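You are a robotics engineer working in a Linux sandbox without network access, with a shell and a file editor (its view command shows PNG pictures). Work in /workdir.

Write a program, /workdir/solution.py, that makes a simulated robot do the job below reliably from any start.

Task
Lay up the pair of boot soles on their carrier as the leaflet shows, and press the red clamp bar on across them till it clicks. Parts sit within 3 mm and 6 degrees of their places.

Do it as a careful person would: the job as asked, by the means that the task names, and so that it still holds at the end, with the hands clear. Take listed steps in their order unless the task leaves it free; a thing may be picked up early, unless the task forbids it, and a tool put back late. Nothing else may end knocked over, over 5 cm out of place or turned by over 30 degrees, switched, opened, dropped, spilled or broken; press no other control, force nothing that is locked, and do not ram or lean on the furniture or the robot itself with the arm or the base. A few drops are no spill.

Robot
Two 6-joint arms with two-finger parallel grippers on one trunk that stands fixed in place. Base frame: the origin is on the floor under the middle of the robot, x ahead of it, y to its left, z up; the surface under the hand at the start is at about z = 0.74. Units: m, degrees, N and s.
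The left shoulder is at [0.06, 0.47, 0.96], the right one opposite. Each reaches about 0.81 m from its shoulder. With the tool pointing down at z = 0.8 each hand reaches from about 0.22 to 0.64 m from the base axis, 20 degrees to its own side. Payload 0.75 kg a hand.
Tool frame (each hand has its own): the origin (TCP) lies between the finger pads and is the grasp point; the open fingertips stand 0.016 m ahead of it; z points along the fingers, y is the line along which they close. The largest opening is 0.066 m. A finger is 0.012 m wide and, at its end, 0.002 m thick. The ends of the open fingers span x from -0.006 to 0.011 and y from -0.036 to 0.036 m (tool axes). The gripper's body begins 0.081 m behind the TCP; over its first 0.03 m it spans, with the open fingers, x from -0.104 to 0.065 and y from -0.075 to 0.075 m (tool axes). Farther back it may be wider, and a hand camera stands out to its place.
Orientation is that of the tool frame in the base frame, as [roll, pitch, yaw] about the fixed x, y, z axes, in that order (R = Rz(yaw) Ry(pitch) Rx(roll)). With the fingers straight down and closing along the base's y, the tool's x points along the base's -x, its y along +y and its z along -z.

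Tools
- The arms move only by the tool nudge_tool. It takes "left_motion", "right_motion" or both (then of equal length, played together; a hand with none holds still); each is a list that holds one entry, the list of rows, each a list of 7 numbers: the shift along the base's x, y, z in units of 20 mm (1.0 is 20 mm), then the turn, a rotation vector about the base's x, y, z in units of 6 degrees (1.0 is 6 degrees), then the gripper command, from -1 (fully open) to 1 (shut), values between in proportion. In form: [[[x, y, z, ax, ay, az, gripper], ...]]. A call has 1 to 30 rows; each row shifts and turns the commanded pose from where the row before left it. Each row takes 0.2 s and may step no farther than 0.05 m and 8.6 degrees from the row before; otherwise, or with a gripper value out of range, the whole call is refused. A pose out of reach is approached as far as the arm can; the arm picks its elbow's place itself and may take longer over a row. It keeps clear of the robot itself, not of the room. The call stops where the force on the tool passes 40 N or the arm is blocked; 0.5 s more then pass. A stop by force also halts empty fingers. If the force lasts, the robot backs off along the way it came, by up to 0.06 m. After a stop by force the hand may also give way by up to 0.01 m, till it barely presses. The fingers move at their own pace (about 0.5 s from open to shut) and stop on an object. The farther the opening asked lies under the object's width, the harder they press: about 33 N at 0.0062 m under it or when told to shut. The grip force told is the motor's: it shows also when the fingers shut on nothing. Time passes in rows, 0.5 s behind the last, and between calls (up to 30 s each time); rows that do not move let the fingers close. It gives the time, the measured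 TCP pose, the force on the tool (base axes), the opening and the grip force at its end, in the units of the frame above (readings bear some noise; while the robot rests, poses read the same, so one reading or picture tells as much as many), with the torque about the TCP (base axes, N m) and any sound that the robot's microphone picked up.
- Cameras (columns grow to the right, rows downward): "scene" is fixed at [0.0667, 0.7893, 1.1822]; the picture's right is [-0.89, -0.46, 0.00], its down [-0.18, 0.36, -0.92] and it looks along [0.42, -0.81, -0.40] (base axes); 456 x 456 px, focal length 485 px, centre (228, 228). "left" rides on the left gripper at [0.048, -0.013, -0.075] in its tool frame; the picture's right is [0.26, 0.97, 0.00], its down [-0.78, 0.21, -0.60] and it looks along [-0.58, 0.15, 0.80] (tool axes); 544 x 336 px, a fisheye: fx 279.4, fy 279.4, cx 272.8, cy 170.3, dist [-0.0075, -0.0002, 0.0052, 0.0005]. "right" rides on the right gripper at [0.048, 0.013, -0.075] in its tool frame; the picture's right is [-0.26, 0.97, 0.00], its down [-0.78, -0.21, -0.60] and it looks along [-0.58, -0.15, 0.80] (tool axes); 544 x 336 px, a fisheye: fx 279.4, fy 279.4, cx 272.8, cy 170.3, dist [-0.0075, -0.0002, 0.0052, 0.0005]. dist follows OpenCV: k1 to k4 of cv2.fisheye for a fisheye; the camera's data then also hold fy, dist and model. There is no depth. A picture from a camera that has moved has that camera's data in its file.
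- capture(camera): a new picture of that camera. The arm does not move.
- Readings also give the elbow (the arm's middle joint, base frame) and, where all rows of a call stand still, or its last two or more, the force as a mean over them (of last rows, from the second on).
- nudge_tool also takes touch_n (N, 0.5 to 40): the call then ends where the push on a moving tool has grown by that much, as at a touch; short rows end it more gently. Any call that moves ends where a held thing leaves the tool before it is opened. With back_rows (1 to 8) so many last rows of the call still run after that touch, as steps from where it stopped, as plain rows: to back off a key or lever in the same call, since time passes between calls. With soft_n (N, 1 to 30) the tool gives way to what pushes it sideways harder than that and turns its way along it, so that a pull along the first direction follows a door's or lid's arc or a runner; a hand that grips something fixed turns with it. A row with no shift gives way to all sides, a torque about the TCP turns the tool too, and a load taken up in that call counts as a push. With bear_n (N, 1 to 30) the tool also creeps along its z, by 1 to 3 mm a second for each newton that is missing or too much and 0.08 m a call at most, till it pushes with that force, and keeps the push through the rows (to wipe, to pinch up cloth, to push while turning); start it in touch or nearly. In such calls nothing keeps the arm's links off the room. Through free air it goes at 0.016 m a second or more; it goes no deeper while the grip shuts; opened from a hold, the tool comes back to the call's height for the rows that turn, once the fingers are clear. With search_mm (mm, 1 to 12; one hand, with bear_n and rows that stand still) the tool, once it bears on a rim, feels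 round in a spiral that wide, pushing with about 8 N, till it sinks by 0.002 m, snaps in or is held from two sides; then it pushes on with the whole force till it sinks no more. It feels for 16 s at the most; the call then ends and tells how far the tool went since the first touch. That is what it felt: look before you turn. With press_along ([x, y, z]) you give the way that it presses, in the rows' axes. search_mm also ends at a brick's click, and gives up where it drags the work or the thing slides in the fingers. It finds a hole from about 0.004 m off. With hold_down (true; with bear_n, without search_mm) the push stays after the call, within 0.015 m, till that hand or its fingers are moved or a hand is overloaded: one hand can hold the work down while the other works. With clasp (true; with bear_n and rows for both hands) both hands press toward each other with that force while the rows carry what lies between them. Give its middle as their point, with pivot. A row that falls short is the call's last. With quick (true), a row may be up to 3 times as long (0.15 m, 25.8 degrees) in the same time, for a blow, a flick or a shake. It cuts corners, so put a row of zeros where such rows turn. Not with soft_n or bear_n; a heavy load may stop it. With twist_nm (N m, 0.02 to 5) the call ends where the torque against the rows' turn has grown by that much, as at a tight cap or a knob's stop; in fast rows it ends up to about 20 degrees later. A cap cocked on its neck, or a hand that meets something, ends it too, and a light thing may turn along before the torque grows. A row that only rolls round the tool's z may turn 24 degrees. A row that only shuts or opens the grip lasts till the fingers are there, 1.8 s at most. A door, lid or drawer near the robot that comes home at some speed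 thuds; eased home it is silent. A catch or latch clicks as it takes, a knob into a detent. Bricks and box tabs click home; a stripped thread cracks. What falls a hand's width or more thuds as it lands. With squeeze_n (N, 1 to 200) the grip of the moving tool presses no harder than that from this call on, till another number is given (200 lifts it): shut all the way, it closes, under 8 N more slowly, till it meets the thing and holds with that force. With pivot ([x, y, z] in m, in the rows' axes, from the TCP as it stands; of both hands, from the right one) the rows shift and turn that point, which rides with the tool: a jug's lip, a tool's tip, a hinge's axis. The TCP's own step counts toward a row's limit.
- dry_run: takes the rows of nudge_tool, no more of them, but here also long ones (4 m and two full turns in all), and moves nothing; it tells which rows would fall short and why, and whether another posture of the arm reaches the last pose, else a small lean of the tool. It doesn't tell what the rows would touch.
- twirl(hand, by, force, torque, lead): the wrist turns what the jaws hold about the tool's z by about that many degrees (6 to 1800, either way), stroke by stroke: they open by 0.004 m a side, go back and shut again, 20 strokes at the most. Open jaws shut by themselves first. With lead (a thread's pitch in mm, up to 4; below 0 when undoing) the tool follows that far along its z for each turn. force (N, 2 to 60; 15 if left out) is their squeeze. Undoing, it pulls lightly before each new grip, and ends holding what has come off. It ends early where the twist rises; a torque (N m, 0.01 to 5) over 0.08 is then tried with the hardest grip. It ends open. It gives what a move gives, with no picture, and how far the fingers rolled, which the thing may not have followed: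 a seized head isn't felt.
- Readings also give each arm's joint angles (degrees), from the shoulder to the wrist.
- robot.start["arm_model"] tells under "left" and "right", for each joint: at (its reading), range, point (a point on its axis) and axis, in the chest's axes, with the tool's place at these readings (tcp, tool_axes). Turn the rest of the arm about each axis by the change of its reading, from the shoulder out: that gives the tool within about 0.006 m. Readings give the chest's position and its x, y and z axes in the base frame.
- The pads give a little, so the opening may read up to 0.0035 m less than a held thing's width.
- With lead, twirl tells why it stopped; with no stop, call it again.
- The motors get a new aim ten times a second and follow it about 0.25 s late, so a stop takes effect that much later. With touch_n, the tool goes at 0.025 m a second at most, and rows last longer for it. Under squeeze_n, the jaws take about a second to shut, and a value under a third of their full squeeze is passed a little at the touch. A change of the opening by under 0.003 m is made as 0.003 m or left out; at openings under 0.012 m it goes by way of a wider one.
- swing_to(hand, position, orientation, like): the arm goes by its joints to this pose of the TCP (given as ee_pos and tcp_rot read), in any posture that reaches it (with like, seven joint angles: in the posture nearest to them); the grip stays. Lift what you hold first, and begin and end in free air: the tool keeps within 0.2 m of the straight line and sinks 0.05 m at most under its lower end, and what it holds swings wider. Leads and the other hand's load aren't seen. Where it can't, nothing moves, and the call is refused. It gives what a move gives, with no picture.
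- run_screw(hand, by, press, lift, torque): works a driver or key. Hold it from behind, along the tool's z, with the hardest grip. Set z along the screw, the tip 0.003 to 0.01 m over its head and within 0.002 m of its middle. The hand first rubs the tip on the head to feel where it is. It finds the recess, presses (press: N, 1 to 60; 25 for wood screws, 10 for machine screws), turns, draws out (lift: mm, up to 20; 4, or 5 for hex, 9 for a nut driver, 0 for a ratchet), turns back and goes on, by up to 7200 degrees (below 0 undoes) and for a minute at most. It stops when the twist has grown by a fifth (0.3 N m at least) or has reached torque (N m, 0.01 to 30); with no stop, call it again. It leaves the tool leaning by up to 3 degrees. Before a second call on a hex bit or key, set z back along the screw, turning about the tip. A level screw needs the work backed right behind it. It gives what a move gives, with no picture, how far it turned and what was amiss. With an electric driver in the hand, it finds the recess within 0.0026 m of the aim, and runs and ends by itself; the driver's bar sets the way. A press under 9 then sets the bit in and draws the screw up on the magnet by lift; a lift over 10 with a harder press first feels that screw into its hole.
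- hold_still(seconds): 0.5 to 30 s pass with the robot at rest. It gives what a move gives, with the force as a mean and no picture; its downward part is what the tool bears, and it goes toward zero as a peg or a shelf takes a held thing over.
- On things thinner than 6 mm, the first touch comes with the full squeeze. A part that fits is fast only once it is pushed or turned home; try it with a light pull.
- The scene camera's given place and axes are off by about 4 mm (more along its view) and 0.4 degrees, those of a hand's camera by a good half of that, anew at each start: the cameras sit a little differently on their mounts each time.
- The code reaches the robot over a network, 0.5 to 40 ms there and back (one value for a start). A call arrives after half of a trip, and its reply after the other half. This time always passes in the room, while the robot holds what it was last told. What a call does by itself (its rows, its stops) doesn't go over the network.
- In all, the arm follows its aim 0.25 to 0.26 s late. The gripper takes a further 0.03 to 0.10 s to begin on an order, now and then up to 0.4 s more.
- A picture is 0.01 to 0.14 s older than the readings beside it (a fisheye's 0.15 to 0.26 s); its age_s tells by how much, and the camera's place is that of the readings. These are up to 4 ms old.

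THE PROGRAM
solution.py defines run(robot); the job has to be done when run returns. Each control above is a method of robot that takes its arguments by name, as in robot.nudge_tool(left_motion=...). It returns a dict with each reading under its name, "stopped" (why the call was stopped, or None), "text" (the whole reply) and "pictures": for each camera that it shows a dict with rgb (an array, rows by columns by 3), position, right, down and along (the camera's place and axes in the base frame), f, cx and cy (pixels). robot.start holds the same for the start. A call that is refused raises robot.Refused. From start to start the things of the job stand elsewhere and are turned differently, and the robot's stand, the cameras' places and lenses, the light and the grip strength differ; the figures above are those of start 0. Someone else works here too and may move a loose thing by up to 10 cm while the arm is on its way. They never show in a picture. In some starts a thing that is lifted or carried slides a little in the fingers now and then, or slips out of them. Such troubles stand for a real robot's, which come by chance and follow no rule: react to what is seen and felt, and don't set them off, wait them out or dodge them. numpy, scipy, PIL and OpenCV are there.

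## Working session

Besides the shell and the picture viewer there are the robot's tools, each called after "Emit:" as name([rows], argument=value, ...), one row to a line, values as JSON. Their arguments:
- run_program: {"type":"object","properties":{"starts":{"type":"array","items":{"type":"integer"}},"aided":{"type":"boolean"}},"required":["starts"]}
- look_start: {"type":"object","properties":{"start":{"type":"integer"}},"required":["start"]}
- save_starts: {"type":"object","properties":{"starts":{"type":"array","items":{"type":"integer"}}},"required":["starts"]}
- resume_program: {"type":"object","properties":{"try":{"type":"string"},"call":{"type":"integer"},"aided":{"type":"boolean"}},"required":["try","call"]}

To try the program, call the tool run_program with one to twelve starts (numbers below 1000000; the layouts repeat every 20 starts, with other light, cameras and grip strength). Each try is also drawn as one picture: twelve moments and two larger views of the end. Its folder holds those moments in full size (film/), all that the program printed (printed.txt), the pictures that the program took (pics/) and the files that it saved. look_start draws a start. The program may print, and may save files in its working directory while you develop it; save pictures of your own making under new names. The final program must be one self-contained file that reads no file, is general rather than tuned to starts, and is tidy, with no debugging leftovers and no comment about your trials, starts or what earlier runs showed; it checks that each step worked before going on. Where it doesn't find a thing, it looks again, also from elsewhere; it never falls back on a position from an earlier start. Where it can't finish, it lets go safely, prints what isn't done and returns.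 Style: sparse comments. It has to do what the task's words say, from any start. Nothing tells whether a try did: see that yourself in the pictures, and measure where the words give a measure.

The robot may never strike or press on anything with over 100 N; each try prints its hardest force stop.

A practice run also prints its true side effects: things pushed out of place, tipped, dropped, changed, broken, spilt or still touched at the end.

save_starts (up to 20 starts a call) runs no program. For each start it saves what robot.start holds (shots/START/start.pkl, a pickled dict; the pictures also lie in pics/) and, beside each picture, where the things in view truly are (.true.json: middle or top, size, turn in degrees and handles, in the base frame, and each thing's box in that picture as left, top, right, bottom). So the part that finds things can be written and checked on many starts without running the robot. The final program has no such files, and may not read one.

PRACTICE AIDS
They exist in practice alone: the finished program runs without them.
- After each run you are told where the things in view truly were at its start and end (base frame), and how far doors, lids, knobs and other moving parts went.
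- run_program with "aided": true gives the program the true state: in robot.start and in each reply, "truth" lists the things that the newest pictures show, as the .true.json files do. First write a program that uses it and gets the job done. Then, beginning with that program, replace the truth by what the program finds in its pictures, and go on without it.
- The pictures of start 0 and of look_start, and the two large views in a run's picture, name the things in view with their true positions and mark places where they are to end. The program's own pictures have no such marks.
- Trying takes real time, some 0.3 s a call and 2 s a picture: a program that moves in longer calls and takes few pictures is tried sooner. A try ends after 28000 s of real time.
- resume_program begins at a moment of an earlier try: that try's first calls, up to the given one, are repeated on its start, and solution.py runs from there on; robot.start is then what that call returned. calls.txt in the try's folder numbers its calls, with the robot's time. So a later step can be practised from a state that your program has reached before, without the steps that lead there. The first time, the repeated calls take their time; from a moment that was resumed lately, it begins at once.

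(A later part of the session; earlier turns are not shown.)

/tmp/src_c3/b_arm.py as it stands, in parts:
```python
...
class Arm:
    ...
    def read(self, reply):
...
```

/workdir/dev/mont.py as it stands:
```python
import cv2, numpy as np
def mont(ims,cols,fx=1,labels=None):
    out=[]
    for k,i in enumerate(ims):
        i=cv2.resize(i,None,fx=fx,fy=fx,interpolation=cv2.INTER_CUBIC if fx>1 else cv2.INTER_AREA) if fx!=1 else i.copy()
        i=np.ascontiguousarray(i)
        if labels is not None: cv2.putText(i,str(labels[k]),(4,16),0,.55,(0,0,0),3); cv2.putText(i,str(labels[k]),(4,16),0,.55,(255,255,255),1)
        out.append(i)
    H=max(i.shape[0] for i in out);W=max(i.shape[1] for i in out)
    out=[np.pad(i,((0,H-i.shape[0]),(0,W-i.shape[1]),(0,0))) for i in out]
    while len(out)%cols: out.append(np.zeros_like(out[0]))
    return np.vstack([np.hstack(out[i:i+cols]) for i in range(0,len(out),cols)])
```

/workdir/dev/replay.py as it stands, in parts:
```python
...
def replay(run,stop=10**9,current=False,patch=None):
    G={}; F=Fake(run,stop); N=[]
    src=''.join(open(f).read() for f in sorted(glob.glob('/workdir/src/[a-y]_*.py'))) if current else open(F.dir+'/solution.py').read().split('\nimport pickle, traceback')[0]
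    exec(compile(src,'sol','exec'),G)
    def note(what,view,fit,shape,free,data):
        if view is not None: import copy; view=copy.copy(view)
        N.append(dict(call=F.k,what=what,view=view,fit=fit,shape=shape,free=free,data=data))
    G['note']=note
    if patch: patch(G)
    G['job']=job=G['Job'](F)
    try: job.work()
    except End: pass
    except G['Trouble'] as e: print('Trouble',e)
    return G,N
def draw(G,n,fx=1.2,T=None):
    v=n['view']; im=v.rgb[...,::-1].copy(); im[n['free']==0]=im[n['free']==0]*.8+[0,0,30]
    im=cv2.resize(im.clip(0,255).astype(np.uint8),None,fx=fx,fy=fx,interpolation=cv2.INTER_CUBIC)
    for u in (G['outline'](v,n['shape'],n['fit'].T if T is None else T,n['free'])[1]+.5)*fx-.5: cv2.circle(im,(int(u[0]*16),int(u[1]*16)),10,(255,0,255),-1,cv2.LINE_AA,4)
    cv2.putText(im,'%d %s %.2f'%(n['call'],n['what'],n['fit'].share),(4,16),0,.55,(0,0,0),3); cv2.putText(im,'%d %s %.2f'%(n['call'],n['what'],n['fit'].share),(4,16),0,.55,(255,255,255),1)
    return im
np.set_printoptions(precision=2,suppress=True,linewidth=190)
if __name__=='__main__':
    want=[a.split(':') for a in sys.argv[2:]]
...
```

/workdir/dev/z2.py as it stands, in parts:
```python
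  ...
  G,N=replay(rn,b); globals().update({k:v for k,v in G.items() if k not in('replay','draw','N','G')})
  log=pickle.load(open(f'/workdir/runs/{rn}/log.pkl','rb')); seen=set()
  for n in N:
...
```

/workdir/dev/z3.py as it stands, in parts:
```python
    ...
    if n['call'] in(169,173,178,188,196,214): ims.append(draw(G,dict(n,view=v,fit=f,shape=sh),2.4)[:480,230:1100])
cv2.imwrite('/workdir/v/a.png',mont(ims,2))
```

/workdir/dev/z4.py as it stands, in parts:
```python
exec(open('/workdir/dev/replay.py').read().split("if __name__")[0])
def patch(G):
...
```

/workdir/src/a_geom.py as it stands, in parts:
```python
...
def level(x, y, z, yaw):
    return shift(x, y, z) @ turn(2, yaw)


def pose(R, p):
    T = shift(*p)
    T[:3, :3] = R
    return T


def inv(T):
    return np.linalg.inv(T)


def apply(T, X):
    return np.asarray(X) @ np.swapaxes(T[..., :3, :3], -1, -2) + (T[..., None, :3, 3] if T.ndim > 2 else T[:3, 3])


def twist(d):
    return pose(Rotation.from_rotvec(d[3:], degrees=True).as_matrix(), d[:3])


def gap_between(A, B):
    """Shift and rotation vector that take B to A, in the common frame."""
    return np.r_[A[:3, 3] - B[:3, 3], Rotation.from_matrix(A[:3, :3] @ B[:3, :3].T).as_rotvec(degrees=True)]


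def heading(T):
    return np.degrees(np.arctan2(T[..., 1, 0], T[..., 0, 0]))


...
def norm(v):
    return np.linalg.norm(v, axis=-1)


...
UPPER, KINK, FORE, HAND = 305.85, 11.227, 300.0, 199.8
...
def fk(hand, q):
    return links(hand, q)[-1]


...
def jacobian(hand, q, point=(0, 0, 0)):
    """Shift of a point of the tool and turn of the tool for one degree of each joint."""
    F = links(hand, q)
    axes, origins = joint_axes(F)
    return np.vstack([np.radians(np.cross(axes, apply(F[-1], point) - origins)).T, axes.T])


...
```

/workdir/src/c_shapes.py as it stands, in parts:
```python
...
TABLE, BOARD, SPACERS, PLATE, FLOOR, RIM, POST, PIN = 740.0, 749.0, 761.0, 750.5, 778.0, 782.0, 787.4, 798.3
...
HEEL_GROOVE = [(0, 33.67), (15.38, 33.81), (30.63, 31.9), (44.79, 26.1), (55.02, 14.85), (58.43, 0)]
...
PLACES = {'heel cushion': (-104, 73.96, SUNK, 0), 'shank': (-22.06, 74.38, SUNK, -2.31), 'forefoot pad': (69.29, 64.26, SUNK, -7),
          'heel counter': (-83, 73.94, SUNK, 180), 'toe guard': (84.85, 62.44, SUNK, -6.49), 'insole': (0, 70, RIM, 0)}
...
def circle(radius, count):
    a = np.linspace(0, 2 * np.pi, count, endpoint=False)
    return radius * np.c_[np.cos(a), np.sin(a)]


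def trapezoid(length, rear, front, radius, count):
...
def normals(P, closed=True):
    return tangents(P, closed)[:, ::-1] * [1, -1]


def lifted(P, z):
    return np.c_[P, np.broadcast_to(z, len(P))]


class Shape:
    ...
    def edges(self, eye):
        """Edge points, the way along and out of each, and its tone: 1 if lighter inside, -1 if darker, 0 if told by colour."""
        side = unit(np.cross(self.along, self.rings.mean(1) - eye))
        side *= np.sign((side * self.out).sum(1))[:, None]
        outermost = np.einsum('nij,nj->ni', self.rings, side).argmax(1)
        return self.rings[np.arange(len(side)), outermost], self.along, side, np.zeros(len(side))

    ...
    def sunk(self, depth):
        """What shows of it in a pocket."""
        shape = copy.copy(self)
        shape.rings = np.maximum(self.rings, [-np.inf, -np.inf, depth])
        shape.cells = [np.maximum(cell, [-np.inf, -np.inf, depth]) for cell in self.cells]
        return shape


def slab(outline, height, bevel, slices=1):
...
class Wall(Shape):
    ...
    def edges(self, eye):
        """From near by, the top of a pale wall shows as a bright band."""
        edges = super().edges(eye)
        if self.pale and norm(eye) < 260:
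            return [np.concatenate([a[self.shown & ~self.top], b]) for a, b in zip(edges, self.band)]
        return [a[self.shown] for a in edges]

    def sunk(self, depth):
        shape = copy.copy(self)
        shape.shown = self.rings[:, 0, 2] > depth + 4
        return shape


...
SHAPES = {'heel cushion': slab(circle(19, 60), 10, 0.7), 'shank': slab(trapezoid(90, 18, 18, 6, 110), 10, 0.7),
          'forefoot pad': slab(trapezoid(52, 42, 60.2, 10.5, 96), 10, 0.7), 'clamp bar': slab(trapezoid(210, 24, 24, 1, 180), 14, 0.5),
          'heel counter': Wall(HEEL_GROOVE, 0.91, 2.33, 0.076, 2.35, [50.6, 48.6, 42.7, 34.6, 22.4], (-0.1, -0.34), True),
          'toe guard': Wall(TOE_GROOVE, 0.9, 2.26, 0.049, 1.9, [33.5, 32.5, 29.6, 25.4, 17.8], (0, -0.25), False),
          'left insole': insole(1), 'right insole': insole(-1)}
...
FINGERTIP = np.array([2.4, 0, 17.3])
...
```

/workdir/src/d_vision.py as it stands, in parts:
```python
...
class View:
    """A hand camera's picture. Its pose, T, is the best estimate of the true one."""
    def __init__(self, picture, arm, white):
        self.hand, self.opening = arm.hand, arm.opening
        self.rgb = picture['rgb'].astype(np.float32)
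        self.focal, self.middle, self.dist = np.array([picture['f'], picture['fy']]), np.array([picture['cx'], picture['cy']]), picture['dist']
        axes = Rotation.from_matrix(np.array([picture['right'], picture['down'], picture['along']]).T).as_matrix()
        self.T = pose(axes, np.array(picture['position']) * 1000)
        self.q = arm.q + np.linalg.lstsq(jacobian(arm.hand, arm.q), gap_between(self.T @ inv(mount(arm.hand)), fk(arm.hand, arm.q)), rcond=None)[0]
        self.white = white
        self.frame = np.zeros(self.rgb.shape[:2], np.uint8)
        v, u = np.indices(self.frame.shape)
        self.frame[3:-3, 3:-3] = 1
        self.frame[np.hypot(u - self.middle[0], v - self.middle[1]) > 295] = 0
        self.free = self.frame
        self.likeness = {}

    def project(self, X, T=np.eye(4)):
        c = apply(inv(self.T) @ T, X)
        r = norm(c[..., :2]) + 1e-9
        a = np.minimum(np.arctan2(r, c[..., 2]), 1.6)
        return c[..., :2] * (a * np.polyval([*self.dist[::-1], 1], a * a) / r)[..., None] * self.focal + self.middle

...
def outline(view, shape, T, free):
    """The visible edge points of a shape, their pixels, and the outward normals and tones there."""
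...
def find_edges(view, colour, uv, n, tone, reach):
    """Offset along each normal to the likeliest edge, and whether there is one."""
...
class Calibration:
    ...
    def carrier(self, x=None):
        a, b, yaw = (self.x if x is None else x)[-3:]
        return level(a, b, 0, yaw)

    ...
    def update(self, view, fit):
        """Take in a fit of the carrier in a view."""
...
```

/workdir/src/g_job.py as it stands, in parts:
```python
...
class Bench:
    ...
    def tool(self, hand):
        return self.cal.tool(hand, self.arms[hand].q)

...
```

```bash
cd /workdir; cat > dev/st.py <<'E'
"""replay; cache the notes with views and the truth"""
exec(open('/workdir/dev/replay.py').read().split("if __name__")[0])
import os
def cached(rn):
    f=f'/tmp/cache_{rn}.pkl'
    if os.path.exists(f): return pickle.load(open(f,'rb'))
    out=[]; log=pickle.load(open(f'/workdir/runs/{rn}/log.pkl','rb')); views={}
    def patch(G):
        old=G['note']
        def note(what,view,fit,shape,free,data):
            job=G['job']; k=job.robot.k; h=job.hold
            out.append(dict(call=k,what=what,data=data if what!='TROUBLE' else str(data),T=fit and fit.T,share=fit and fit.share,truth=log[k][2].get('truth',[]),C=job.cal.carrier(),
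                part=h and h.part.name,pose=h and h.part.pose,grasp=h and h.grasp,hand=view.hand if view else h and h.hand,viewT=view and view.T,tool=view and job.cal.tool(view.hand,view.q)))
        G['note']=note
        pic=G['Job'].picture
        def picture(s,hand):
            v=pic(s,hand); views[s.robot.k]=v; return v
        G['Job'].picture=picture
    replay(rn,patch=patch)
    V={k:{a:(b.astype(np.uint8) if a=='rgb' else {} if a=='likeness' else b) for a,b in v.__dict__.items()} for k,v in views.items()}
    pickle.dump((out,V),open(f,'wb')); return out,V
def current():
    G={}; exec(''.join(open(f).read() for f in sorted(glob.glob('/workdir/src/[a-y]_*.py'))),G); G['note']=lambda *a:None; G.pop('run'); return G
def mkview(d):
    v=View.__new__(View); v.__dict__=dict(d,rgb=d['rgb'].astype(np.float32),likeness={}); return v
if __name__=='__main__':
    for rn in sys.argv[1:]: cached(rn)
E
(python3 dev/st.py 018_start0 018_start7 &  python3 dev/st.py 018_start3; wait) | tail -3
cat > dev/z5.py <<'E'
exec(open('/workdir/dev/st.py').read().split("if __name__")[0]); globals().update(current())
for rn in sys.argv[1:]:
    N,V=cached(rn); print(rn)
    for i,n in enumerate(N):
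        nm=n['part'] if n['what']=='poke' else n['what']
        kind=[k for k in SHAPES if k in nm]
        if not kind or n['call']<38: continue
        sh=SHAPES[kind[0]]
        if n['what']=='poke': T=n['C']@inv(V[n['call']]['carrier'])@n['pose']
        elif N[i-1]['what']=='plan' or N[i-2]['what']=='plan': T=n['T']
        else: continue
        c=apply(T,sh.centre); t=min(n['truth'],key=lambda t:norm(np.array(t['centre'])*1000-c))
        car=[t for t in n['truth'] if t['name']=='sole carrier']
        off=np.r_[n['C'][:2,3]-np.array(car[0]['centre'][:2])*1000,0] if car else 0
        print(n['call'],n['what'][:18],'z %d tilt %d'%(t['centre'][2]*1000,t['tilt']),np.round(c-off-np.array(t['centre'])*1000,1),'| ' if n['what']=='poke' else '',end=' ' if n['what']!='poke' else '\n')
E
python3 dev/z5.py 018_start0 018_start7 | cut -c1-150
```

```text
Trouble the left heel counter could not be laid
Trouble the left heel counter could not be laid
Trouble the left heel counter could not be laidTraceback (most recent call last):
  File "/workdir/dev/z5.py", line 1, in <module>
    exec(open('/workdir/dev/st.py').read().split("if __name__")[0]); globals().update(current())
    ~~~~^^^^^^^^^^^^^^^^^^^^^^^^^^^^^^^^^^^^^^^^^^^^^^^^^^^^^^^^^^^
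  File "<string>", line 2
    exec(open('/workdir/dev/replay.py').read().split("
                                                     ^
SyntaxError: unterminated string literal (detected at line 2)
```

```bash
cd /workdir; sed -i "1s/.*/exec(open('\/workdir\/dev\/st.py').read().rsplit('if __name__',1)[0]); globals().update(current())/" dev/z5.py; python3 dev/z5.py 018_start0 018_start7 | cut -c1-150
```

```text
018_start0
39 left heel cushion z 754 tilt 0 [-1.   0.1 -2.6]  48 poke z 782 tilt 0 [-0.4 -0.1 -2.7] | 
59 right heel cushion z 754 tilt 0 [ 4.3 -1.2 -4.1]  68 poke z 783 tilt 1 [ 1.5 -2.1 -3.8] | 
80 left shank z 754 tilt 0 [-3.1 -1.  -1.3]  89 poke z 781 tilt 1 [-1.7 -0.6 -0.5] | 
99 right shank z 754 tilt 0 [ 6.7 -2.4 -3.1]  109 poke z 781 tilt 0 [ 0.4 -0.7 -1. ] | 
120 left forefoot pad z 754 tilt 0 [-2.3  0.6 -0.9]  129 poke z 781 tilt 2 [-1.2  1.6 -1.8] | 
140 right forefoot pad z 754 tilt 0 [ 2.8  0.2 -1.5]  150 poke z 779 tilt 0 [ 0.5  0.7 -1.3] | 
160 left heel counter z 775 tilt 0 [-2.5 -1.   0.9]  170 poke z 798 tilt 1 [-0.8 -1.1  0.9] | 
179 left heel counter z 798 tilt 0 [-0.6 -1.3  0.8]  188 poke z 799 tilt 1 [-0.2 -1.4  0.4] | 
197 left heel counter z 798 tilt 0 [-0.5 -1.5  0.8]  206 poke z 799 tilt 1 [-0.7 -1.7  0.8] | 
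215 left heel counter z 798 tilt 0 [-0.7 -1.5  0.5]  224 poke z 799 tilt 1 [-1.1 -0.5  0.6] | 
233 left heel counter z 798 tilt 0 [-1.6 -0.5  0.6]  242 poke z 800 tilt 1 [ 0.1 -1.3 -0.6] | 
018_start7
39 left heel cushion z 754 tilt 0 [ 1.8 -0.3 -2.9]  48 poke z 782 tilt 0 [ 0.9  1.1 -2.5] | 
59 right heel cushion z 754 tilt 0 [-0.5 -0.1 -3.6]  68 poke z 781 tilt 1 [ 0.5 -0.1 -2.9] | 
79 left shank z 754 tilt 0 [ 1.5 -1.1 -0. ]  89 poke z 780 tilt 1 [-0.4 -0.  -0.9] | 
99 right shank z 754 tilt 0 [-1.2 -0.5 -2.7]  108 poke z 780 tilt 1 [-0.9 -0.  -1.3] | 
119 left forefoot pad z 754 tilt 0 [ 1.3 -1.2  0.2]  128 poke z 778 tilt 1 [-1.2  0.7 -1.2] | 
138 right forefoot pad z 754 tilt 0 [ 1.1  0.3 -2.2]  147 poke z 784 tilt 1 [-1.7 -0.7 -3.3] | 
158 left heel counter z 775 tilt 0 [ 1.6 -0.1  0.7]  167 poke z 800 tilt 3 [ 0.5 -1.7 -0.2] | 
171 poke z 807 tilt 3 [-0.2  1.2 -2.3] | 
175 poke z 807 tilt 6 [ 0.6  1.  -5.9] | 
179 poke z 807 tilt 6 [ 0.7  1.2 -5.9] | 
183 poke z 807 tilt 6 [ 1.2  1.4 -6.3] | 
202 left heel counter z 806 tilt 4 [1.  1.9 3.6]  211 poke z 806 tilt 4 [ 1.   1.4 -6.7] | 
215 poke z 807 tilt 6 [ 0.9  1.1 -6.2] | 
219 poke z 807 tilt 5 [ 0.6  0.3 -1.2] | 
223 poke z 799 tilt 1 [ 0.5  0.1 -0.7] | 
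232 left heel counter z 798 tilt 0 [-0.  -0.2  0.5]  241 poke z 806 tilt 4 [-0.4  0.7 -2.1] | 
245 poke z 799 tilt 2 [-0.1  0.8 -1.2] | 
254 left heel counter z 798 tilt 0 [-0.2 -0.3  0.3]  263 poke z 808 tilt 3 [ 1.4  1.4 -4. ] | 
267 poke z 808 tilt 6 [ 2.   0.8 -8.9] | 
297 left heel counter z 807 tilt 3 [0.5 0.2 0.4]  
```

```bash
cd /workdir; grep -v ' carrier sh' runs/018_start7/notes.txt | awk '$1>=156 && $1<=275' | sed 's/  */ /g; s/ t[0-9]* / /' | cut -c1-110; python3 - <<'E'
import pickle
log=pickle.load(open('/workdir/runs/018_start7/log.pkl','rb'))
for k in (160,163,165,167,169,171,173,175):
    print(k,log[k][0],[(t['name'][:6],t['centre'],t['yaw'],t['tilt']) for t in log[k][2].get('truth',[]) if (t['name']=='heel counter' and t['centre'][1]>0) or 'carrier' in t['name']])
E
```

```text
158 left heel counter sh0.89 n160 [-3.17 -3.85 -0.42 -0.16 -0.01 -1.25 0.89]
160 at [ 0.64 -3.15 -0.29 -0.03 0.03 -0.37]
161 shut 1.2 32.9
163 held sh0.80 n71 [-0.53 -1.16 0.22 0.62 0.41 4.16]
163 put 0.0 True
165 held sh0.86 n71 [ 0.14 -0.09 -0.03 0.08 0.2 0.21]
167 held sh0.57 n71 [-0.43 0.45 -0.14 0.26 0.32 -0.52]
167 held wide sh0.43 n87 [ 6.49 0.11 1.12 -0.42 12.33 5.53]
167 poke [0.3 2.94 0.51 2.84 2.31 2.69 3.1 ]
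169 held sh0.49 n71 [-0.15 0.23 -0.17 0.76 0.73 0.03]
169 held wide sh0.84 n73 [ 0.75 -0.19 -0.64 0.29 4.37 0.53]
171 held sh0.68 n72 [ 0.24 -0.39 0.1 -0.01 0.43 0.77]
171 held wide sh0.82 n73 [ 1.65 0.07 1.49 -0.34 0.99 2.63]
171 poke [-2.44 1.62 -2.93 4.26 6.74 8.37 7.8 ]
173 held sh0.55 n73 [-0.04 0.2 -0.02 0.4 -0.39 -0.3 ]
173 held wide sh0.71 n81 [0.46 0.24 3.78 2.65 2.84 1.37]
175 held sh0.67 n80 [-0.07 0.26 0.02 -0.53 -0.41 -0.35]
175 poke [-0.21 0.12 1.45 1.11 3.31 4.6 3.6 ]
177 held sh0.67 n80 [ 0.05 0.06 0.03 0.06 -0.23 0.09]
179 held sh0.63 n80 [ 0.06 0.22 0. -0.42 -0.37 -0.15]
179 poke [-0.11 -0.84 0.31 0.95 3.34 4.6 0.8 ]
181 held sh0.66 n80 [ 0.03 0.13 -0.01 -0.15 -0.33 0.02]
183 held sh0.66 n82 [ 0.42 0.02 -0.14 -0.03 0.18 0.26]
183 poke [-0.42 0.76 -0.25 0.93 3.27 3.64 5.6 ]
190 left heel counter sh0.48 n216 [-0.91 0.13 3.68 2.41 3.28 -2.88 0.48]
190 inspect [-0.91 0.13 3.68 2.41 3.28 -2.88 0.48]
196 left heel counter sh0.61 n280 [ 0.25 -0.25 -0.07 0.9 2.4 3.97 0.61]
196 left heel counter sh0.53 n136 [ 0.53 3.52 3.78 11.65 9.23 -4.56 0.53]
196 left heel counter sh0.47 n113 [-0.17 1.88 2.18 6.68 5.64 -3.06 0.47]
200 left heel counter sh0.58 n289 [-2.27 -0.21 0.3 -8.16 3.44 6.14 0.58]
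200 plan left heel counter left 0.4 5
202 left heel counter sh0.60 n147 [ 3.33 2.4 6.11 3.74 -5.96 7.67 0.6 ]
204 at [-0.32 -2.75 0.55 0. 0.02 -0.47]
205 shut 2.2 32.8
207 held sh0.67 n73 [-3.26 -0.83 0.65 1. 0.84 -1.96]
207 put 0.0 True
209 held sh0.74 n72 [-0.2 -0.18 -0.01 0.34 0.16 0.01]
211 held sh0.40 n73 [ 0.18 -0.36 0.06 -0.07 0.32 0.17]
211 held wide sh0.71 n78 [-0.91 -0.07 7.64 1.91 2.86 2.41]
211 poke [-3.22 2.51 -1.95 4.45 0.18 3.82 13. ]
213 held sh0.47 n77 [-0.34 0.08 0.06 0.17 -0.51 -0.03]
213 held wide sh0.36 n113 [12.6 0.03 11.97 0.16 0.88 3.32]
215 held sh0.74 n78 [-0.02 0.26 0.01 -0.12 -0.28 -0.36]
215 poke [-0.27 0.17 1.72 1.34 3.1 4.09 2. ]
217 held sh0.69 n77 [-0.15 0.19 0.02 0.23 -0.41 0.11]
219 held sh0.59 n78 [ 0.2 0.24 -0.07 0.11 0.17 0.28]
219 held wide sh0.78 n71 [ 0.1 0.03 -4.53 -1.08 -3.61 -2.19]
219 poke [-0.08 3.66 2.04 3.1 5.94 11.67 0.1 ]
221 held sh0.75 n71 [-0.25 -0.05 -0.01 0.18 -0.1 -0.07]
223 held sh0.64 n71 [-0.4 0.01 0.07 0.01 -0.19 -0.29]
223 poke [ 0.23 -0.9 -1.2 0.81 0.74 1.51 0.3 ]
230 left heel counter sh0.91 n220 [-0.71 -0.18 2.39 0.3 0.13 -0.5 0.91]
230 inspect [-0.71 -0.18 2.39 0.3 0.13 -0.5 0.91]
230 plan left heel counter left 0.4 5
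232 left heel counter sh0.92 n106 [-0.36 -0.1 -1.17 -0.05 -0.49 0.06 0.92]
234 at [-0.16 -2.23 -0.15 -0.18 -0.06 -0.01]
235 shut 1.2 33.5
237 held sh0.76 n72 [ 0.94 -1.02 1.19 1.53 1.91 5.58]
237 put 0.0 True
239 held sh0.75 n72 [ 0.19 -0.09 0.11 0.1 0.3 0.36]
241 held sh0.74 n72 [-0.21 -0.49 0.15 -0.12 -0.22 0.43]
241 poke [-2.09 2.68 -0.08 3.37 6.01 7.48 7.6 ]
243 held sh0.68 n72 [-0.2 -0.07 0.15 -0.13 -0.51 -0.07]
245 held sh0.67 n72 [-0.11 -0.19 0.14 -0.01 -0.1 -0.12]
245 poke [ 0.99 -0.94 0.26 1.39 0.16 0.93 4.2 ]
252 left heel counter sh0.94 n220 [-0.83 -0.14 2.7 0.51 0.35 1.12 0.94]
252 inspect [-0.83 -0.14 2.7 0.51 0.35 1.12 0.94]
252 plan left heel counter left 0.4 5
254 left heel counter sh0.91 n105 [-0.41 -0.34 -1.69 -0.16 -0.85 0.27 0.91]
256 at [ 0.82 -1.63 -0.12 0.04 -0.09 0.02]
257 shut 1.2 33.3
259 held sh0.30 n82 [ 1.68 -0.41 0.54 1.03 0.32 -3.05]
259 held wide sh0.80 n72 [ 1.64 -0.45 3.63 1.88 2.42 6.85]
259 put 0.0 True
261 held sh0.74 n72 [ 0.08 -0.04 0.01 0.1 0.14 0.17]
263 held sh0.78 n72 [-0.25 0.08 -0.03 -0.17 -0.28 -0.22]
263 poke [-0.84 3.02 0.2 3.06 6.12 7.54 3.4 ]
265 held sh0.65 n72 [-0.02 -0.03 0.01 0.07 0.04 0.07]
265 held wide sh0.78 n76 [1.3 0.41 4.02 1.37 3.05 3.04]
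267 held sh0.68 n76 [-0.2 0.19 0.01 -0.33 -0.21 -0.4 ]
267 poke [-0.42 0.27 0.04 0.5 1.52 2.08 -1.1 ]
274 left heel counter sh0.47 n215 [-0.69 -0.62 4.58 2.8 5.05 -2.26 0.47]
274 inspect [-0.69 -0.62 4.58 2.8 5.05 -2.26 0.47]
160 nudge_tool [('sole c', [0.445, 0.0, 0.769], -91.0, 0), ('heel c', [0.318, 0.205, 0.775], -90.0, 0)]
163 capture [('sole c', [0.445, 0.0, 0.769], -91.0, 0), ('heel c', [0.317, 0.201, 0.798], -95.0, 1)]
165 capture [('sole c', [0.445, 0.0, 0.769], -91.0, 0), ('heel c', [0.328, 0.074, 0.811], -91.0, 1)]
167 capture [('sole c', [0.445, 0.0, 0.769], -91.0, 0), ('heel c', [0.328, 0.074, 0.8], -90.0, 3)]
169 capture [('sole c', [0.445, 0.0, 0.769], -91.0, 0), ('heel c', [0.328, 0.072, 0.811], -90.0, 3)]
171 capture [('sole c', [0.445, 0.0, 0.769], -91.0, 0), ('heel c', [0.331, 0.072, 0.807], -90.0, 3)]
173 capture [('sole c', [0.445, 0.0, 0.769], -91.0, 0), ('heel c', [0.331, 0.071, 0.812], -91.0, 2)]
175 capture [('sole c', [0.445, 0.0, 0.769], -91.0, 0), ('heel c', [0.328, 0.074, 0.807], -85.0, 6)]
```

```bash
cd /workdir; cat > dev/fol.py <<'E'
exec(open('/workdir/dev/replay.py').read().split("if __name__")[0])
import inspect as I
for rn in sys.argv[1:]:
    out=[]
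    def patch(G):
        f=G['Arm'].follow
        def follow(s,path,relax=True):
            q0=s.q.copy(); who=[x.function for x in I.stack()[2:4]]; f(s,path,relax)
            out.append(dict(call=s.robot.k,hand=s.hand,q0=q0,path=np.array(path),q=s.q.copy(),who=who,force=s.force,held=G['job'].hold and G['job'].hold.part.name))
        G['Arm'].follow=follow
    replay(rn,patch=patch); pickle.dump(out,open(f'/tmp/fol_{rn}.pkl','wb'))
E
(python3 dev/fol.py 018_start0 018_start7 &  python3 dev/fol.py 018_start3; wait) >/dev/null
cat > dev/z6.py <<'E'
exec(open('/workdir/dev/st.py').read().rsplit('if __name__',1)[0]); globals().update(current())
F=pickle.load(open('/tmp/fol_018_start7.pkl','rb'))
for f in F:
    if not (156<=f['call']<=171 or 230<=f['call']<=245): continue
    p=np.vstack([f['q0'],f['path']]); tip=lambda q:apply(fk(f['hand'],q),FINGERTIP)
    print(f['call'],'/'.join(f['who']),'last',p[-1]-p[max(-6,-len(p))],'err',f['q']-p[-1],'tip',np.round(tip(f['q'])-tip(p[-1]),1))
print(p[-1])
E
python3 dev/z6.py
```

```text
157 travel/approach last [-2.99 -1.2   6.63  1.5  -5.39 23.65] err [-0.25  0.35 -0.66  0.1   0.02  0.01] tip [ 1.6 -3.9  0.5]
160 line/pick last [ 0.    3.91  1.03  0.87 -4.82 -1.2 ] err [-0.21  0.39 -0.61 -0.1   0.18  0.26] tip [ 0.7 -3.2 -0.3]
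162 line/pick last [-0.   -3.6  -0.93 -0.8   4.42  1.09] err [-0.17  0.18 -0.06  0.06 -0.25  0.04] tip [-0.1 -1.4 -0.9]
164 travel/lower last [-1.47  3.63 -4.18 -0.01  0.66 -2.06] err [-0.18  0.48 -0.25  0.17  0.06  0.14] tip [-0.6 -0.8 -2.6]
166 line/lower last [ 0.02  1.1   1.05  0.46 -2.44 -1.15] err [-0.27 -0.01 -0.41  0.1   0.17 -0.25] tip [-0.5 -2.8  1.9]
168 line/lower last [-0.   -1.17 -0.53 -0.16  1.67  0.3 ] err [-0.05  0.27 -0.39 -0.05  0.2  -0.  ] tip [ 0.1 -1.2 -0.4]
170 line/lower last [ 0.73  0.13  2.44 -1.14 -3.98  1.12] err [-0.03 -0.57 -0.78 -0.01  0.45  0.03] tip [ 2.3 -4.5  7.9]
231 travel/approach last [ -2.59  -1.1    3.05   2.02  -1.74 -22.13] err [-0.    0.1  -0.5   0.23  0.04  0.09] tip [ 2.  -2.   1.6]
234 line/pick last [ 0.    2.64  1.35  0.31 -3.94 -0.61] err [-0.13  0.2  -0.33 -0.04 -0.04 -0.11] tip [-0.1 -2.2 -0.2]
236 line/pick last [ 0.   -2.44 -1.24 -0.3   3.63  0.58] err [ 0.03  0.09 -0.01 -0.11 -0.11  0.2 ] tip [ 0.  -0.3 -0.7]
238 travel/lower last [ 0.01  0.35  2.04  0.11 -3.81 -3.96] err [-0.15  0.29 -0.49  0.11  0.18  0.02] tip [ 0.2 -2.1 -0. ]
240 line/lower last [ 0.07  1.24  1.28  0.33 -2.66 -1.03] err [ 0.02 -0.37 -0.56  0.43  0.46 -0.29] tip [ 2.9 -1.9  5.6]
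242 line/lower last [ 0.   -0.8  -0.38 -0.12  1.16  0.21] err [-0.05  0.17 -0.25  0.23 -0.19 -0.04] tip [ 1.2 -1.7 -0.1]
244 line/lower last [-0.07  1.15  0.75 -0.01 -1.21 -0.07] err [-0.07  0.24 -0.44  0.23  0.29 -0.32] tip [ 0.9 -1.   0.2]
[-61.3   30.01  94.03   8.67  55.62  35.51]
```

```bash
cd /workdir; cat > dev/z6.py <<'E'
exec(open('/workdir/dev/st.py').read().rsplit('if __name__',1)[0]); globals().update(current())
D={}
for rn in ('018_start0','018_start7','018_start3'):
    F=pickle.load(open(f'/tmp/fol_{rn}.pkl','rb'))
    for f in F:
        p=np.vstack([f['q0'],f['path']]); way=np.zeros(6); run=np.zeros(6)
        for a,b in zip(p,p[1:]):
            new=np.where(abs(b-a)>0.02,np.sign(b-a),way); run=np.where(new==way,run+b-a,b-a); way=new
        f['way'],f['run'],f['err'],f['end']=way,abs(run),f['q']-p[-1],p[-1]
        f['contact']=f['who']==['line','lower'] and (fk(f['hand'],p[-1])-fk(f['hand'],p[0]))[2,3]<0
        D.setdefault((rn,f['hand']),[]).append(f)
for k,F in D.items():
    o=[]
    for j in range(6):
        for w in (1,-1):
            e=[f['err'][j] for f in F if not f['contact'] and f['way'][j]==w and f['run'][j]>1]
            o.append('%5.2f±%.2f'%(np.mean(e),np.std(e)))
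    print(k[0][4:],k[1][0],' '.join(o))
for gain,cross,minrun in ((0,0,1),(.15,0,1),(.3,0,1),(.3,.1,1),(.5,0,1),(.5,.2,1),(.3,.1,.4),(.3,.1,2)):
    R=[]
    for k,F in D.items():
        b=np.zeros((3,6))
        for f in F:
            w=f['way'].astype(int); r=f['err']-b[w,range(6)]
            if f['contact']: continue
            if f['call']>37 and (f['who']==['line','pick'] and w[1]>0 or f['who']==['travel','lower']): R.append((jacobian(f['hand'],f['end'],FINGERTIP)@r)[:3])
            ok=f['run']>minrun; b[w,range(6)]+=gain*r.clip(-.5,.5)*ok; b[-w,range(6)]+=cross*r.clip(-.5,.5)*ok
    R=np.array(R); print(gain,cross,minrun,len(R),np.sqrt((R**2).mean(0)),np.median(norm(R[:,:2])))
E
python3 dev/z6.py
```

```text
start0 l  0.02±0.04  0.01±0.05 -0.14±0.21  0.11±0.22  0.05±0.24  0.31±0.35  0.01±0.11 -0.07±0.10 -0.07±0.20 -0.02±0.17  0.00±0.11 -0.08±0.15
start0 r -0.16±0.10 -0.15±0.07  0.05±0.16  0.00±0.13 -0.02±0.21  0.24±0.19  0.07±0.15 -0.04±0.09 -0.09±0.22  0.01±0.21 -0.22±0.19 -0.23±0.15
start7 l -0.10±0.10 -0.06±0.08  0.35±0.19  0.26±0.16 -0.50±0.26 -0.39±0.31  0.14±0.16 -0.02±0.16  0.11±0.22  0.18±0.25 -0.00±0.16  0.02±0.17
start7 r  0.04±0.06  0.01±0.05  0.03±0.19  0.01±0.17  0.01±0.17  0.12±0.37  0.10±0.19  0.05±0.16 -0.09±0.18 -0.09±0.16 -0.09±0.20 -0.09±0.20
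start3 l -0.02±0.08 -0.05±0.11 -0.09±0.30  0.15±0.18 -0.06±0.31  0.13±0.32 -0.06±0.18 -0.10±0.13 -0.11±0.18  0.04±0.34  0.03±0.17 -0.04±0.26
start3 r -0.02±0.08  0.10±0.09  0.43±0.44  0.67±0.40 -0.78±0.59 -0.66±0.88  0.05±0.26  0.05±0.64  0.36±0.42  0.19±0.31 -0.05±0.29 -0.41±0.59
0 0 1 82 [1.18 1.32 2.56] 1.0544808113674193
0.15 0 1 82 [1.09 1.02 2.12] 1.1327248413936215
0.3 0 1 82 [1.11 0.99 2.04] 1.2004570330720874
0.3 0.1 1 82 [1.08 0.96 2.04] 1.1337696789896015
0.5 0 1 82 [1.19 1.03 2.04] 1.2099874862519657
0.5 0.2 1 82 [1.13 1.01 2.02] 1.231747791600683
0.3 0.1 0.4 82 [1.11 0.94 2.12] 1.1847007728249666
0.3 0.1 2 82 [1.16 1.03 2.12] 1.2779645933756347
```

```bash
cd /workdir; cat >> dev/z6.py <<'E'
for k in (('018_start3','right'),('018_start7','left')):
    print(' '.join('%d:%s'%(f['call'],','.join('%.0f'%x for x in (jacobian(f['hand'],f['end'],(0,0,-HAND))@f['err'])[:3])) for f in D[k] if not f['contact'] and f['call']<300 and f['who'][0]=='travel'))
log=pickle.load(open('/workdir/runs/018_start3/log.pkl','rb'))
import collections,re
c=collections.Counter(re.sub(r'[-\d.]+','#',l) for n,kw,r in log[1:] for l in r.get('text','').split('\n') if not l.startswith(('left_','right_','chest','clock')))
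for l,n in c.most_common(12): print(n,l[:200])
E
python3 dev/z6.py | tail -14
```

```text
0 0 1 82 [1.18 1.32 2.56] 1.0544808113674193
0.15 0 1 82 [1.09 1.02 2.12] 1.1327248413936215
0.3 0 1 82 [1.11 0.99 2.04] 1.2004570330720874
0.3 0.1 1 82 [1.08 0.96 2.04] 1.1337696789896015
0.5 0 1 82 [1.19 1.03 2.04] 1.2099874862519657
0.5 0.2 1 82 [1.13 1.01 2.02] 1.231747791600683
0.3 0.1 0.4 82 [1.11 0.94 2.12] 1.1847007728249666
0.3 0.1 2 82 [1.16 1.03 2.12] 1.2779645933756347
21:-2,-2,1 23:-0,-0,-2 25:-0,2,-1 28:1,2,-2 31:-1,1,-1 33:1,1,-0 35:0,1,-3 37:0,2,-1 141:3,1,-1 148:1,3,0 161:2,2,0 163:1,3,-3 211:1,2,-0 221:1,1,-3 246:1,1,-1 249:-0,1,2 270:2,2,1 277:2,2,-2 299:2,1,-1
4:1,-1,-1 6:0,0,1 8:-1,-0,-0 11:-0,0,-0 14:1,-0,0 16:1,-0,1 18:2,-1,-3 20:1,-1,0 38:-0,-1,0 45:0,-1,-1 54:0,-1,-0 57:0,-2,-2 78:2,-2,-1 86:1,-0,-2 95:0,-1,1 97:1,-2,0 118:2,-1,0 125:1,-2,-2 134:-0,-1,-4 136:-0,-3,-0 157:1,-3,0 164:-1,-2,-3 189:0,-1,-0 191:0,-1,-0 193:1,-3,-1 195:2,-2,-1 197:1,-2,1 199:0,-3,0 201:1,-2,-0 208:0,-2,-1 229:-0,-2,-1 231:1,-1,2 238:-0,-2,-0 251:0,-2,-1 253:1,-2,1 260:0,-2,-1 273:0,-0,-0 275:0,-0,-1 277:0,-1,0 279:1,-2,-0 281:1,-1,1 283:-1,-1,1 285:2,-1,1 287:2,-1,-1 290:-0,-2,1 292:1,-1,-1 294:1,-2,2 296:0,-2,-1
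210 left joints allow a turn about the tool's z of: [#, #]
141 taken
71 right joints allow a turn about the tool's z of: [#, #]
1 stopped in row # (left hand): the held thing left the tool; the commanded pose is now the measured one
```

```bash
cd /workdir; cat > dev/bundle.py <<'E'
exec(open('/workdir/dev/st.py').read().rsplit('if __name__',1)[0]); globals().update(current())
def datasets(runs,kind):
    """(views, T, spread, sunk, true z error known)"""
    out=[]
    for rn in runs:
        N,V=cached(rn)
        for i,n in enumerate(N):
            if n['call']<38: continue
            if kind in n['what'] and n['share']>0.75:
                sh=SHAPES.get(n['what']) or SHAPES[kind]; c=apply(n['T'],sh.centre); t=min(n['truth'],key=lambda t:norm(np.array(t['centre'])*1000-c))
                if i+1<len(N) and N[i+1]['what']=='inspect' and t['tilt']==0:
                    ks=sorted(k for k in V if k<=n['call'])[-2:]; out.append(dict(views=[mkview(V[k]) for k in ks],T=level(*n['T'][:2,3],PLACES[kind][2] if kind in PLACES else POST,heading(n['T'])),mode='seated',name=n['what']))
                elif (N[i-1]['what']=='plan' or N[i-2]['what']=='plan') and t['tilt']==0 and n['T'][2,3]<768:
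                    v=mkview(V[n['call']]); v.T=n['viewT']; out.append(dict(views=[v],T=n['T'],mode='board',name=n['what'],z=t['foot_top_z'][0]*1000))
    return out
def solve(D,make,p,colour,steps,sig,iters=4):
    p=np.array(p,float); p0=p.copy()
    for it in range(iters):
        n=len(p); H=np.diag(np.r_[1/np.square(sig),np.zeros(6*len(D))]); b=np.r_[(p0-p)/np.square(sig),np.zeros(6*len(D))]; res=[]
        shapes=[make(p)]+[make(p+np.eye(n)[k]*steps) for k in range(n)]
        for j,d in enumerate(D):
            S=[s.sunk(6) if d['mode']=='seated' and d.get('sunk',1) else s for s in shapes]; sl=np.r_[np.arange(n),n+6*j+np.arange(6)]; T=d['T']
            fr=pose(np.eye(3),T[:3,3])
            for v in d['views']:
                eye=apply(inv(T),v.T[:3,3]); E=[s.edges(eye)[0] for s in S]
                X,uv,nn,tone=outline(v,S[0],T,v.free); idx=np.array([norm(E[0]-x).argmin() for x in X])
                off,ok=find_edges(v,colour,uv,nn,tone,4 if it<2 else 2.5)
                J=[((v.project(e[idx],T)-uv)*nn).sum(1)/steps for e in E[1:]]+[((v.project(X,fr@twist(np.eye(6)[k]*.01)@inv(fr)@T)-uv)*nn).sum(1)*100 for k in range(6)]
                J=np.array(J).T; w=ok/(1+(off/(1.2 if it<2 else .6))**2)/.8**2
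                H[np.ix_(sl,sl)]+=J.T*w@J; b[sl]+=J.T*w@off; res+=list(off[ok])
            sp=np.array([5,5,.3,.2,.2,5] if d['mode']=='seated' else [9,9,2.5,.5,.5,9]); z0=d.setdefault('z',T[2,3])
            away=np.r_[0,0,T[2,3]-z0,gap_between(T,level(0,0,0,heading(T)))[3:5],0]
            H[sl[n:],sl[n:]]+=1/sp**2; b[sl[n:]]-=away/sp**2
        x=np.linalg.solve(H,b); p+=x[:n]
        for j,d in enumerate(D): fr=pose(np.eye(3),d['T'][:3,3]); d['T']=fr@twist(x[n+6*j:n+6*j+6])@inv(fr)@d['T']
    print(np.round(p,3).tolist(),'med res %.2f'%np.median(np.abs(res)),'sd',np.sqrt(np.diag(inv(H))[:n]))
    for m in('seated','board'): print(m,np.array([d['T'][2,3]-d['z'] for d in D if d['mode']==m]))
    return p
def foot(w,z):
    w.rings=np.maximum(w.rings,[-999,-999,z]); return w
E
cat > dev/z7.py <<'E'
exec(open('/workdir/dev/bundle.py').read())
runs=['018_start0','018_start7','018_start3']
D=datasets(runs,'heel counter'); print(len(D))
solve(D,lambda p:foot(Wall(HEEL_GROOVE,p[0],p[1],p[2]/10,p[3],list(p[4:9]),p[9:11],True),p[11]),[.75,2.33,.76,2.35,52.7,50.7,44.8,36.7,24.5,-.1,-.34,1.0],'white',.01,[1]*4+[3]*5+[1]*3,6)
for kind,col,mk,p in (('heel cushion','blue',lambda p:foot(slab(circle(p[0],60),10,p[1]),p[2]),[19,.7,.1]),
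   ('shank','yellow',lambda p:foot(slab(trapezoid(p[0],p[1],p[1],p[2],110),10,p[3]),p[4]),[90,18,6,.7,.1]),
   ('forefoot pad','orange',lambda p:foot(slab(trapezoid(*p[:4],96),10,p[4]),p[5]),[52,42,60.2,10.5,.7,.1])):
    D=datasets(runs,kind); print(kind,len(D)); solve(D,mk,p,col,.01,[1]*len(p),5)
E
python3 dev/z7.py
```

```text
15
[0.886, 2.2, 0.706, 2.09, 52.937, 50.935, 44.971, 36.612, 25.035, 0.1, -0.721, 1.96] med res 0.16 sd [0.23 0.02 0.   0.24 0.14 0.12 0.13 0.13 0.15 0.59 0.37 0.4 ]
seated [-0.05  0.03 -0.04 -0.05 -0.04  0.14  0.29 -0.26 -0.12  0.2   0.03  0.01]
board [-0.47 -0.43 -0.77]
heel cushion 11
[18.855, 1.064, 0.1] med res 0.33 sd [0.03 0.18 1.  ]
seated [0.08 0.51 0.05 0.43 0.2  0.27]
board [-1.14 -2.53 -1.39 -2.2  -2.96]
shank 12
[90.601, 18.163, 6.135, 0.544, 0.1] med res 0.38 sd [0.12 0.04 0.13 0.14 1.  ]
seated [ 0.32 -0.95 -0.55 -0.97 -1.17 -0.57]
board [-2.21 -3.99 -1.02 -3.62 -4.07 -0.93]
forefoot pad 12
[53.231, 42.906, 61.307, 10.729, 1.996, 0.1] med res 0.20 sd [0.07 0.1  0.12 0.09 0.15 1.  ]
seated [ 0.24  0.04 -0.05 -0.04 -0.05 -0.14]
board [-2.79 -3.32 -1.7  -4.09 -3.72  0.2 ]
```

```bash
cd /workdir; cat > dev/z7.py <<'E'
exec(open('/workdir/dev/bundle.py').read().replace('[9,9,2.5,','[9,9,.5,'))
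runs=['018_start0','018_start7','018_start3']
def slab2(o,h,bt,bb):
    s=slab(o,h,1); n=normals(o)
    s.rings=np.stack([lifted(o-n*i,z) for i,z in ((bb,0),(.29*bb,.29*bb),(0,bb),(0,h-bt),(.29*bt,h-.29*bt),(bt,h))],1); return s
for kind,col,mk,p in (('heel cushion','blue',lambda p:slab2(circle(p[0],60),10,p[1],p[2]),[19,1.5,1.5]),
   ('shank','yellow',lambda p:slab2(trapezoid(p[0],p[1],p[1],p[2],110),10,p[3],p[4]),[90,18,6,1.5,1.5]),
   ('forefoot pad','orange',lambda p:slab2(trapezoid(*p[:4],96),10,p[4],p[5]),[52,42,60.2,10.5,1.5,1.5])):
    D=datasets(runs,kind); print(kind,len(D))
    for sel in (('seated',),('board',),('seated','board')): solve([dict(d) for d in D if d['mode'] in sel],mk,p,col,.01,[1]*(len(p)-2)+[3,3],5)
D=datasets(runs,'heel cushion')[:6:2]+datasets(runs,'shank')[:2:2]
ims=[]
for d in D+datasets(runs,'heel cushion')[1:4:2]:
    v=d['views'][-1]; sh=SHAPES[d['name'].split(' ',1)[1]]; u=v.project(sh.centre,d['T']).astype(int)
    ims.append(draw(globals(),dict(view=v,free=v.free,shape=sh if d['mode']=='board' else sh.sunk(6),call=0,what='',fit=type('F',(),dict(T=d['T'],share=0))),5)[(u[1]-55)*5:(u[1]+55)*5,(u[0]-55)*5:(u[0]+55)*5])
cv2.imwrite('/workdir/v/a.png',mont(ims,3))
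E
python3 dev/z7.py | grep -v '\[\]'
```

```text
heel cushion 11
[18.858, 0.937, 1.5] med res 0.41 sd [0.04 0.23 3.  ]
seated [-0.06  0.37 -0.08  0.32  0.15  0.14]
[18.667, 1.685, 1.907] med res 0.26 sd [0.28 2.08 2.22]
board [ 0.46 -0.23  0.29 -0.06 -0.44]
[18.965, 0.998, 8.816] med res 0.43 sd [0.04 0.4  0.19]
seated [ 0.01  0.4  -0.04  0.36  0.26  0.28]
board [-0.36 -0.82 -0.45 -0.48 -1.18]
shank 12
[90.814, 19.169, 6.52, 2.351, 1.5] med res 0.28 sd [0.13 0.05 0.18 0.19 3.  ]
seated [ 0.23 -0.83  0.04 -0.56 -0.65  0.37]
[90.518, 17.877, 6.11, 2.952, 7.685] med res 0.20 sd [0.71 0.15 0.19 1.62 1.15]
board [ 0.14 -0.48  0.91 -0.56 -0.89  0.9 ]
[90.306, 18.731, 6.68, -0.015, 2.905] med res 0.61 sd [0.16 0.12 0.18 0.06 2.63]
seated [ 0.04 -0.61 -0.05 -0.85 -0.52 -0.16]
board [-1.14 -1.16 -0.69 -1.01 -1.35 -0.86]
forefoot pad 12
[53.298, 42.983, 61.61, 10.971, 2.693, 1.5] med res 0.20 sd [0.09 0.13 0.15 0.12 0.22 3.  ]
seated [ 0.27  0.1   0.02  0.05  0.14 -0.05]
[51.535, 41.639, 59.55, 10.023, 0.707, 1.234] med res 0.20 sd [0.39 0.34 0.48 0.15 1.06 2.66]
board [ 0.15 -0.26  0.96 -0.7  -0.67  0.63]
[52.403, 42.418, 60.937, 10.439, 1.902, 2.477] med res 0.24 sd [0.08 0.11 0.13 0.09 0.21 2.64]
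seated [0.33 0.18 0.19 0.12 0.23 0.07]
board [-0.86 -1.18 -0.07 -1.69 -1.63  0.24]
```

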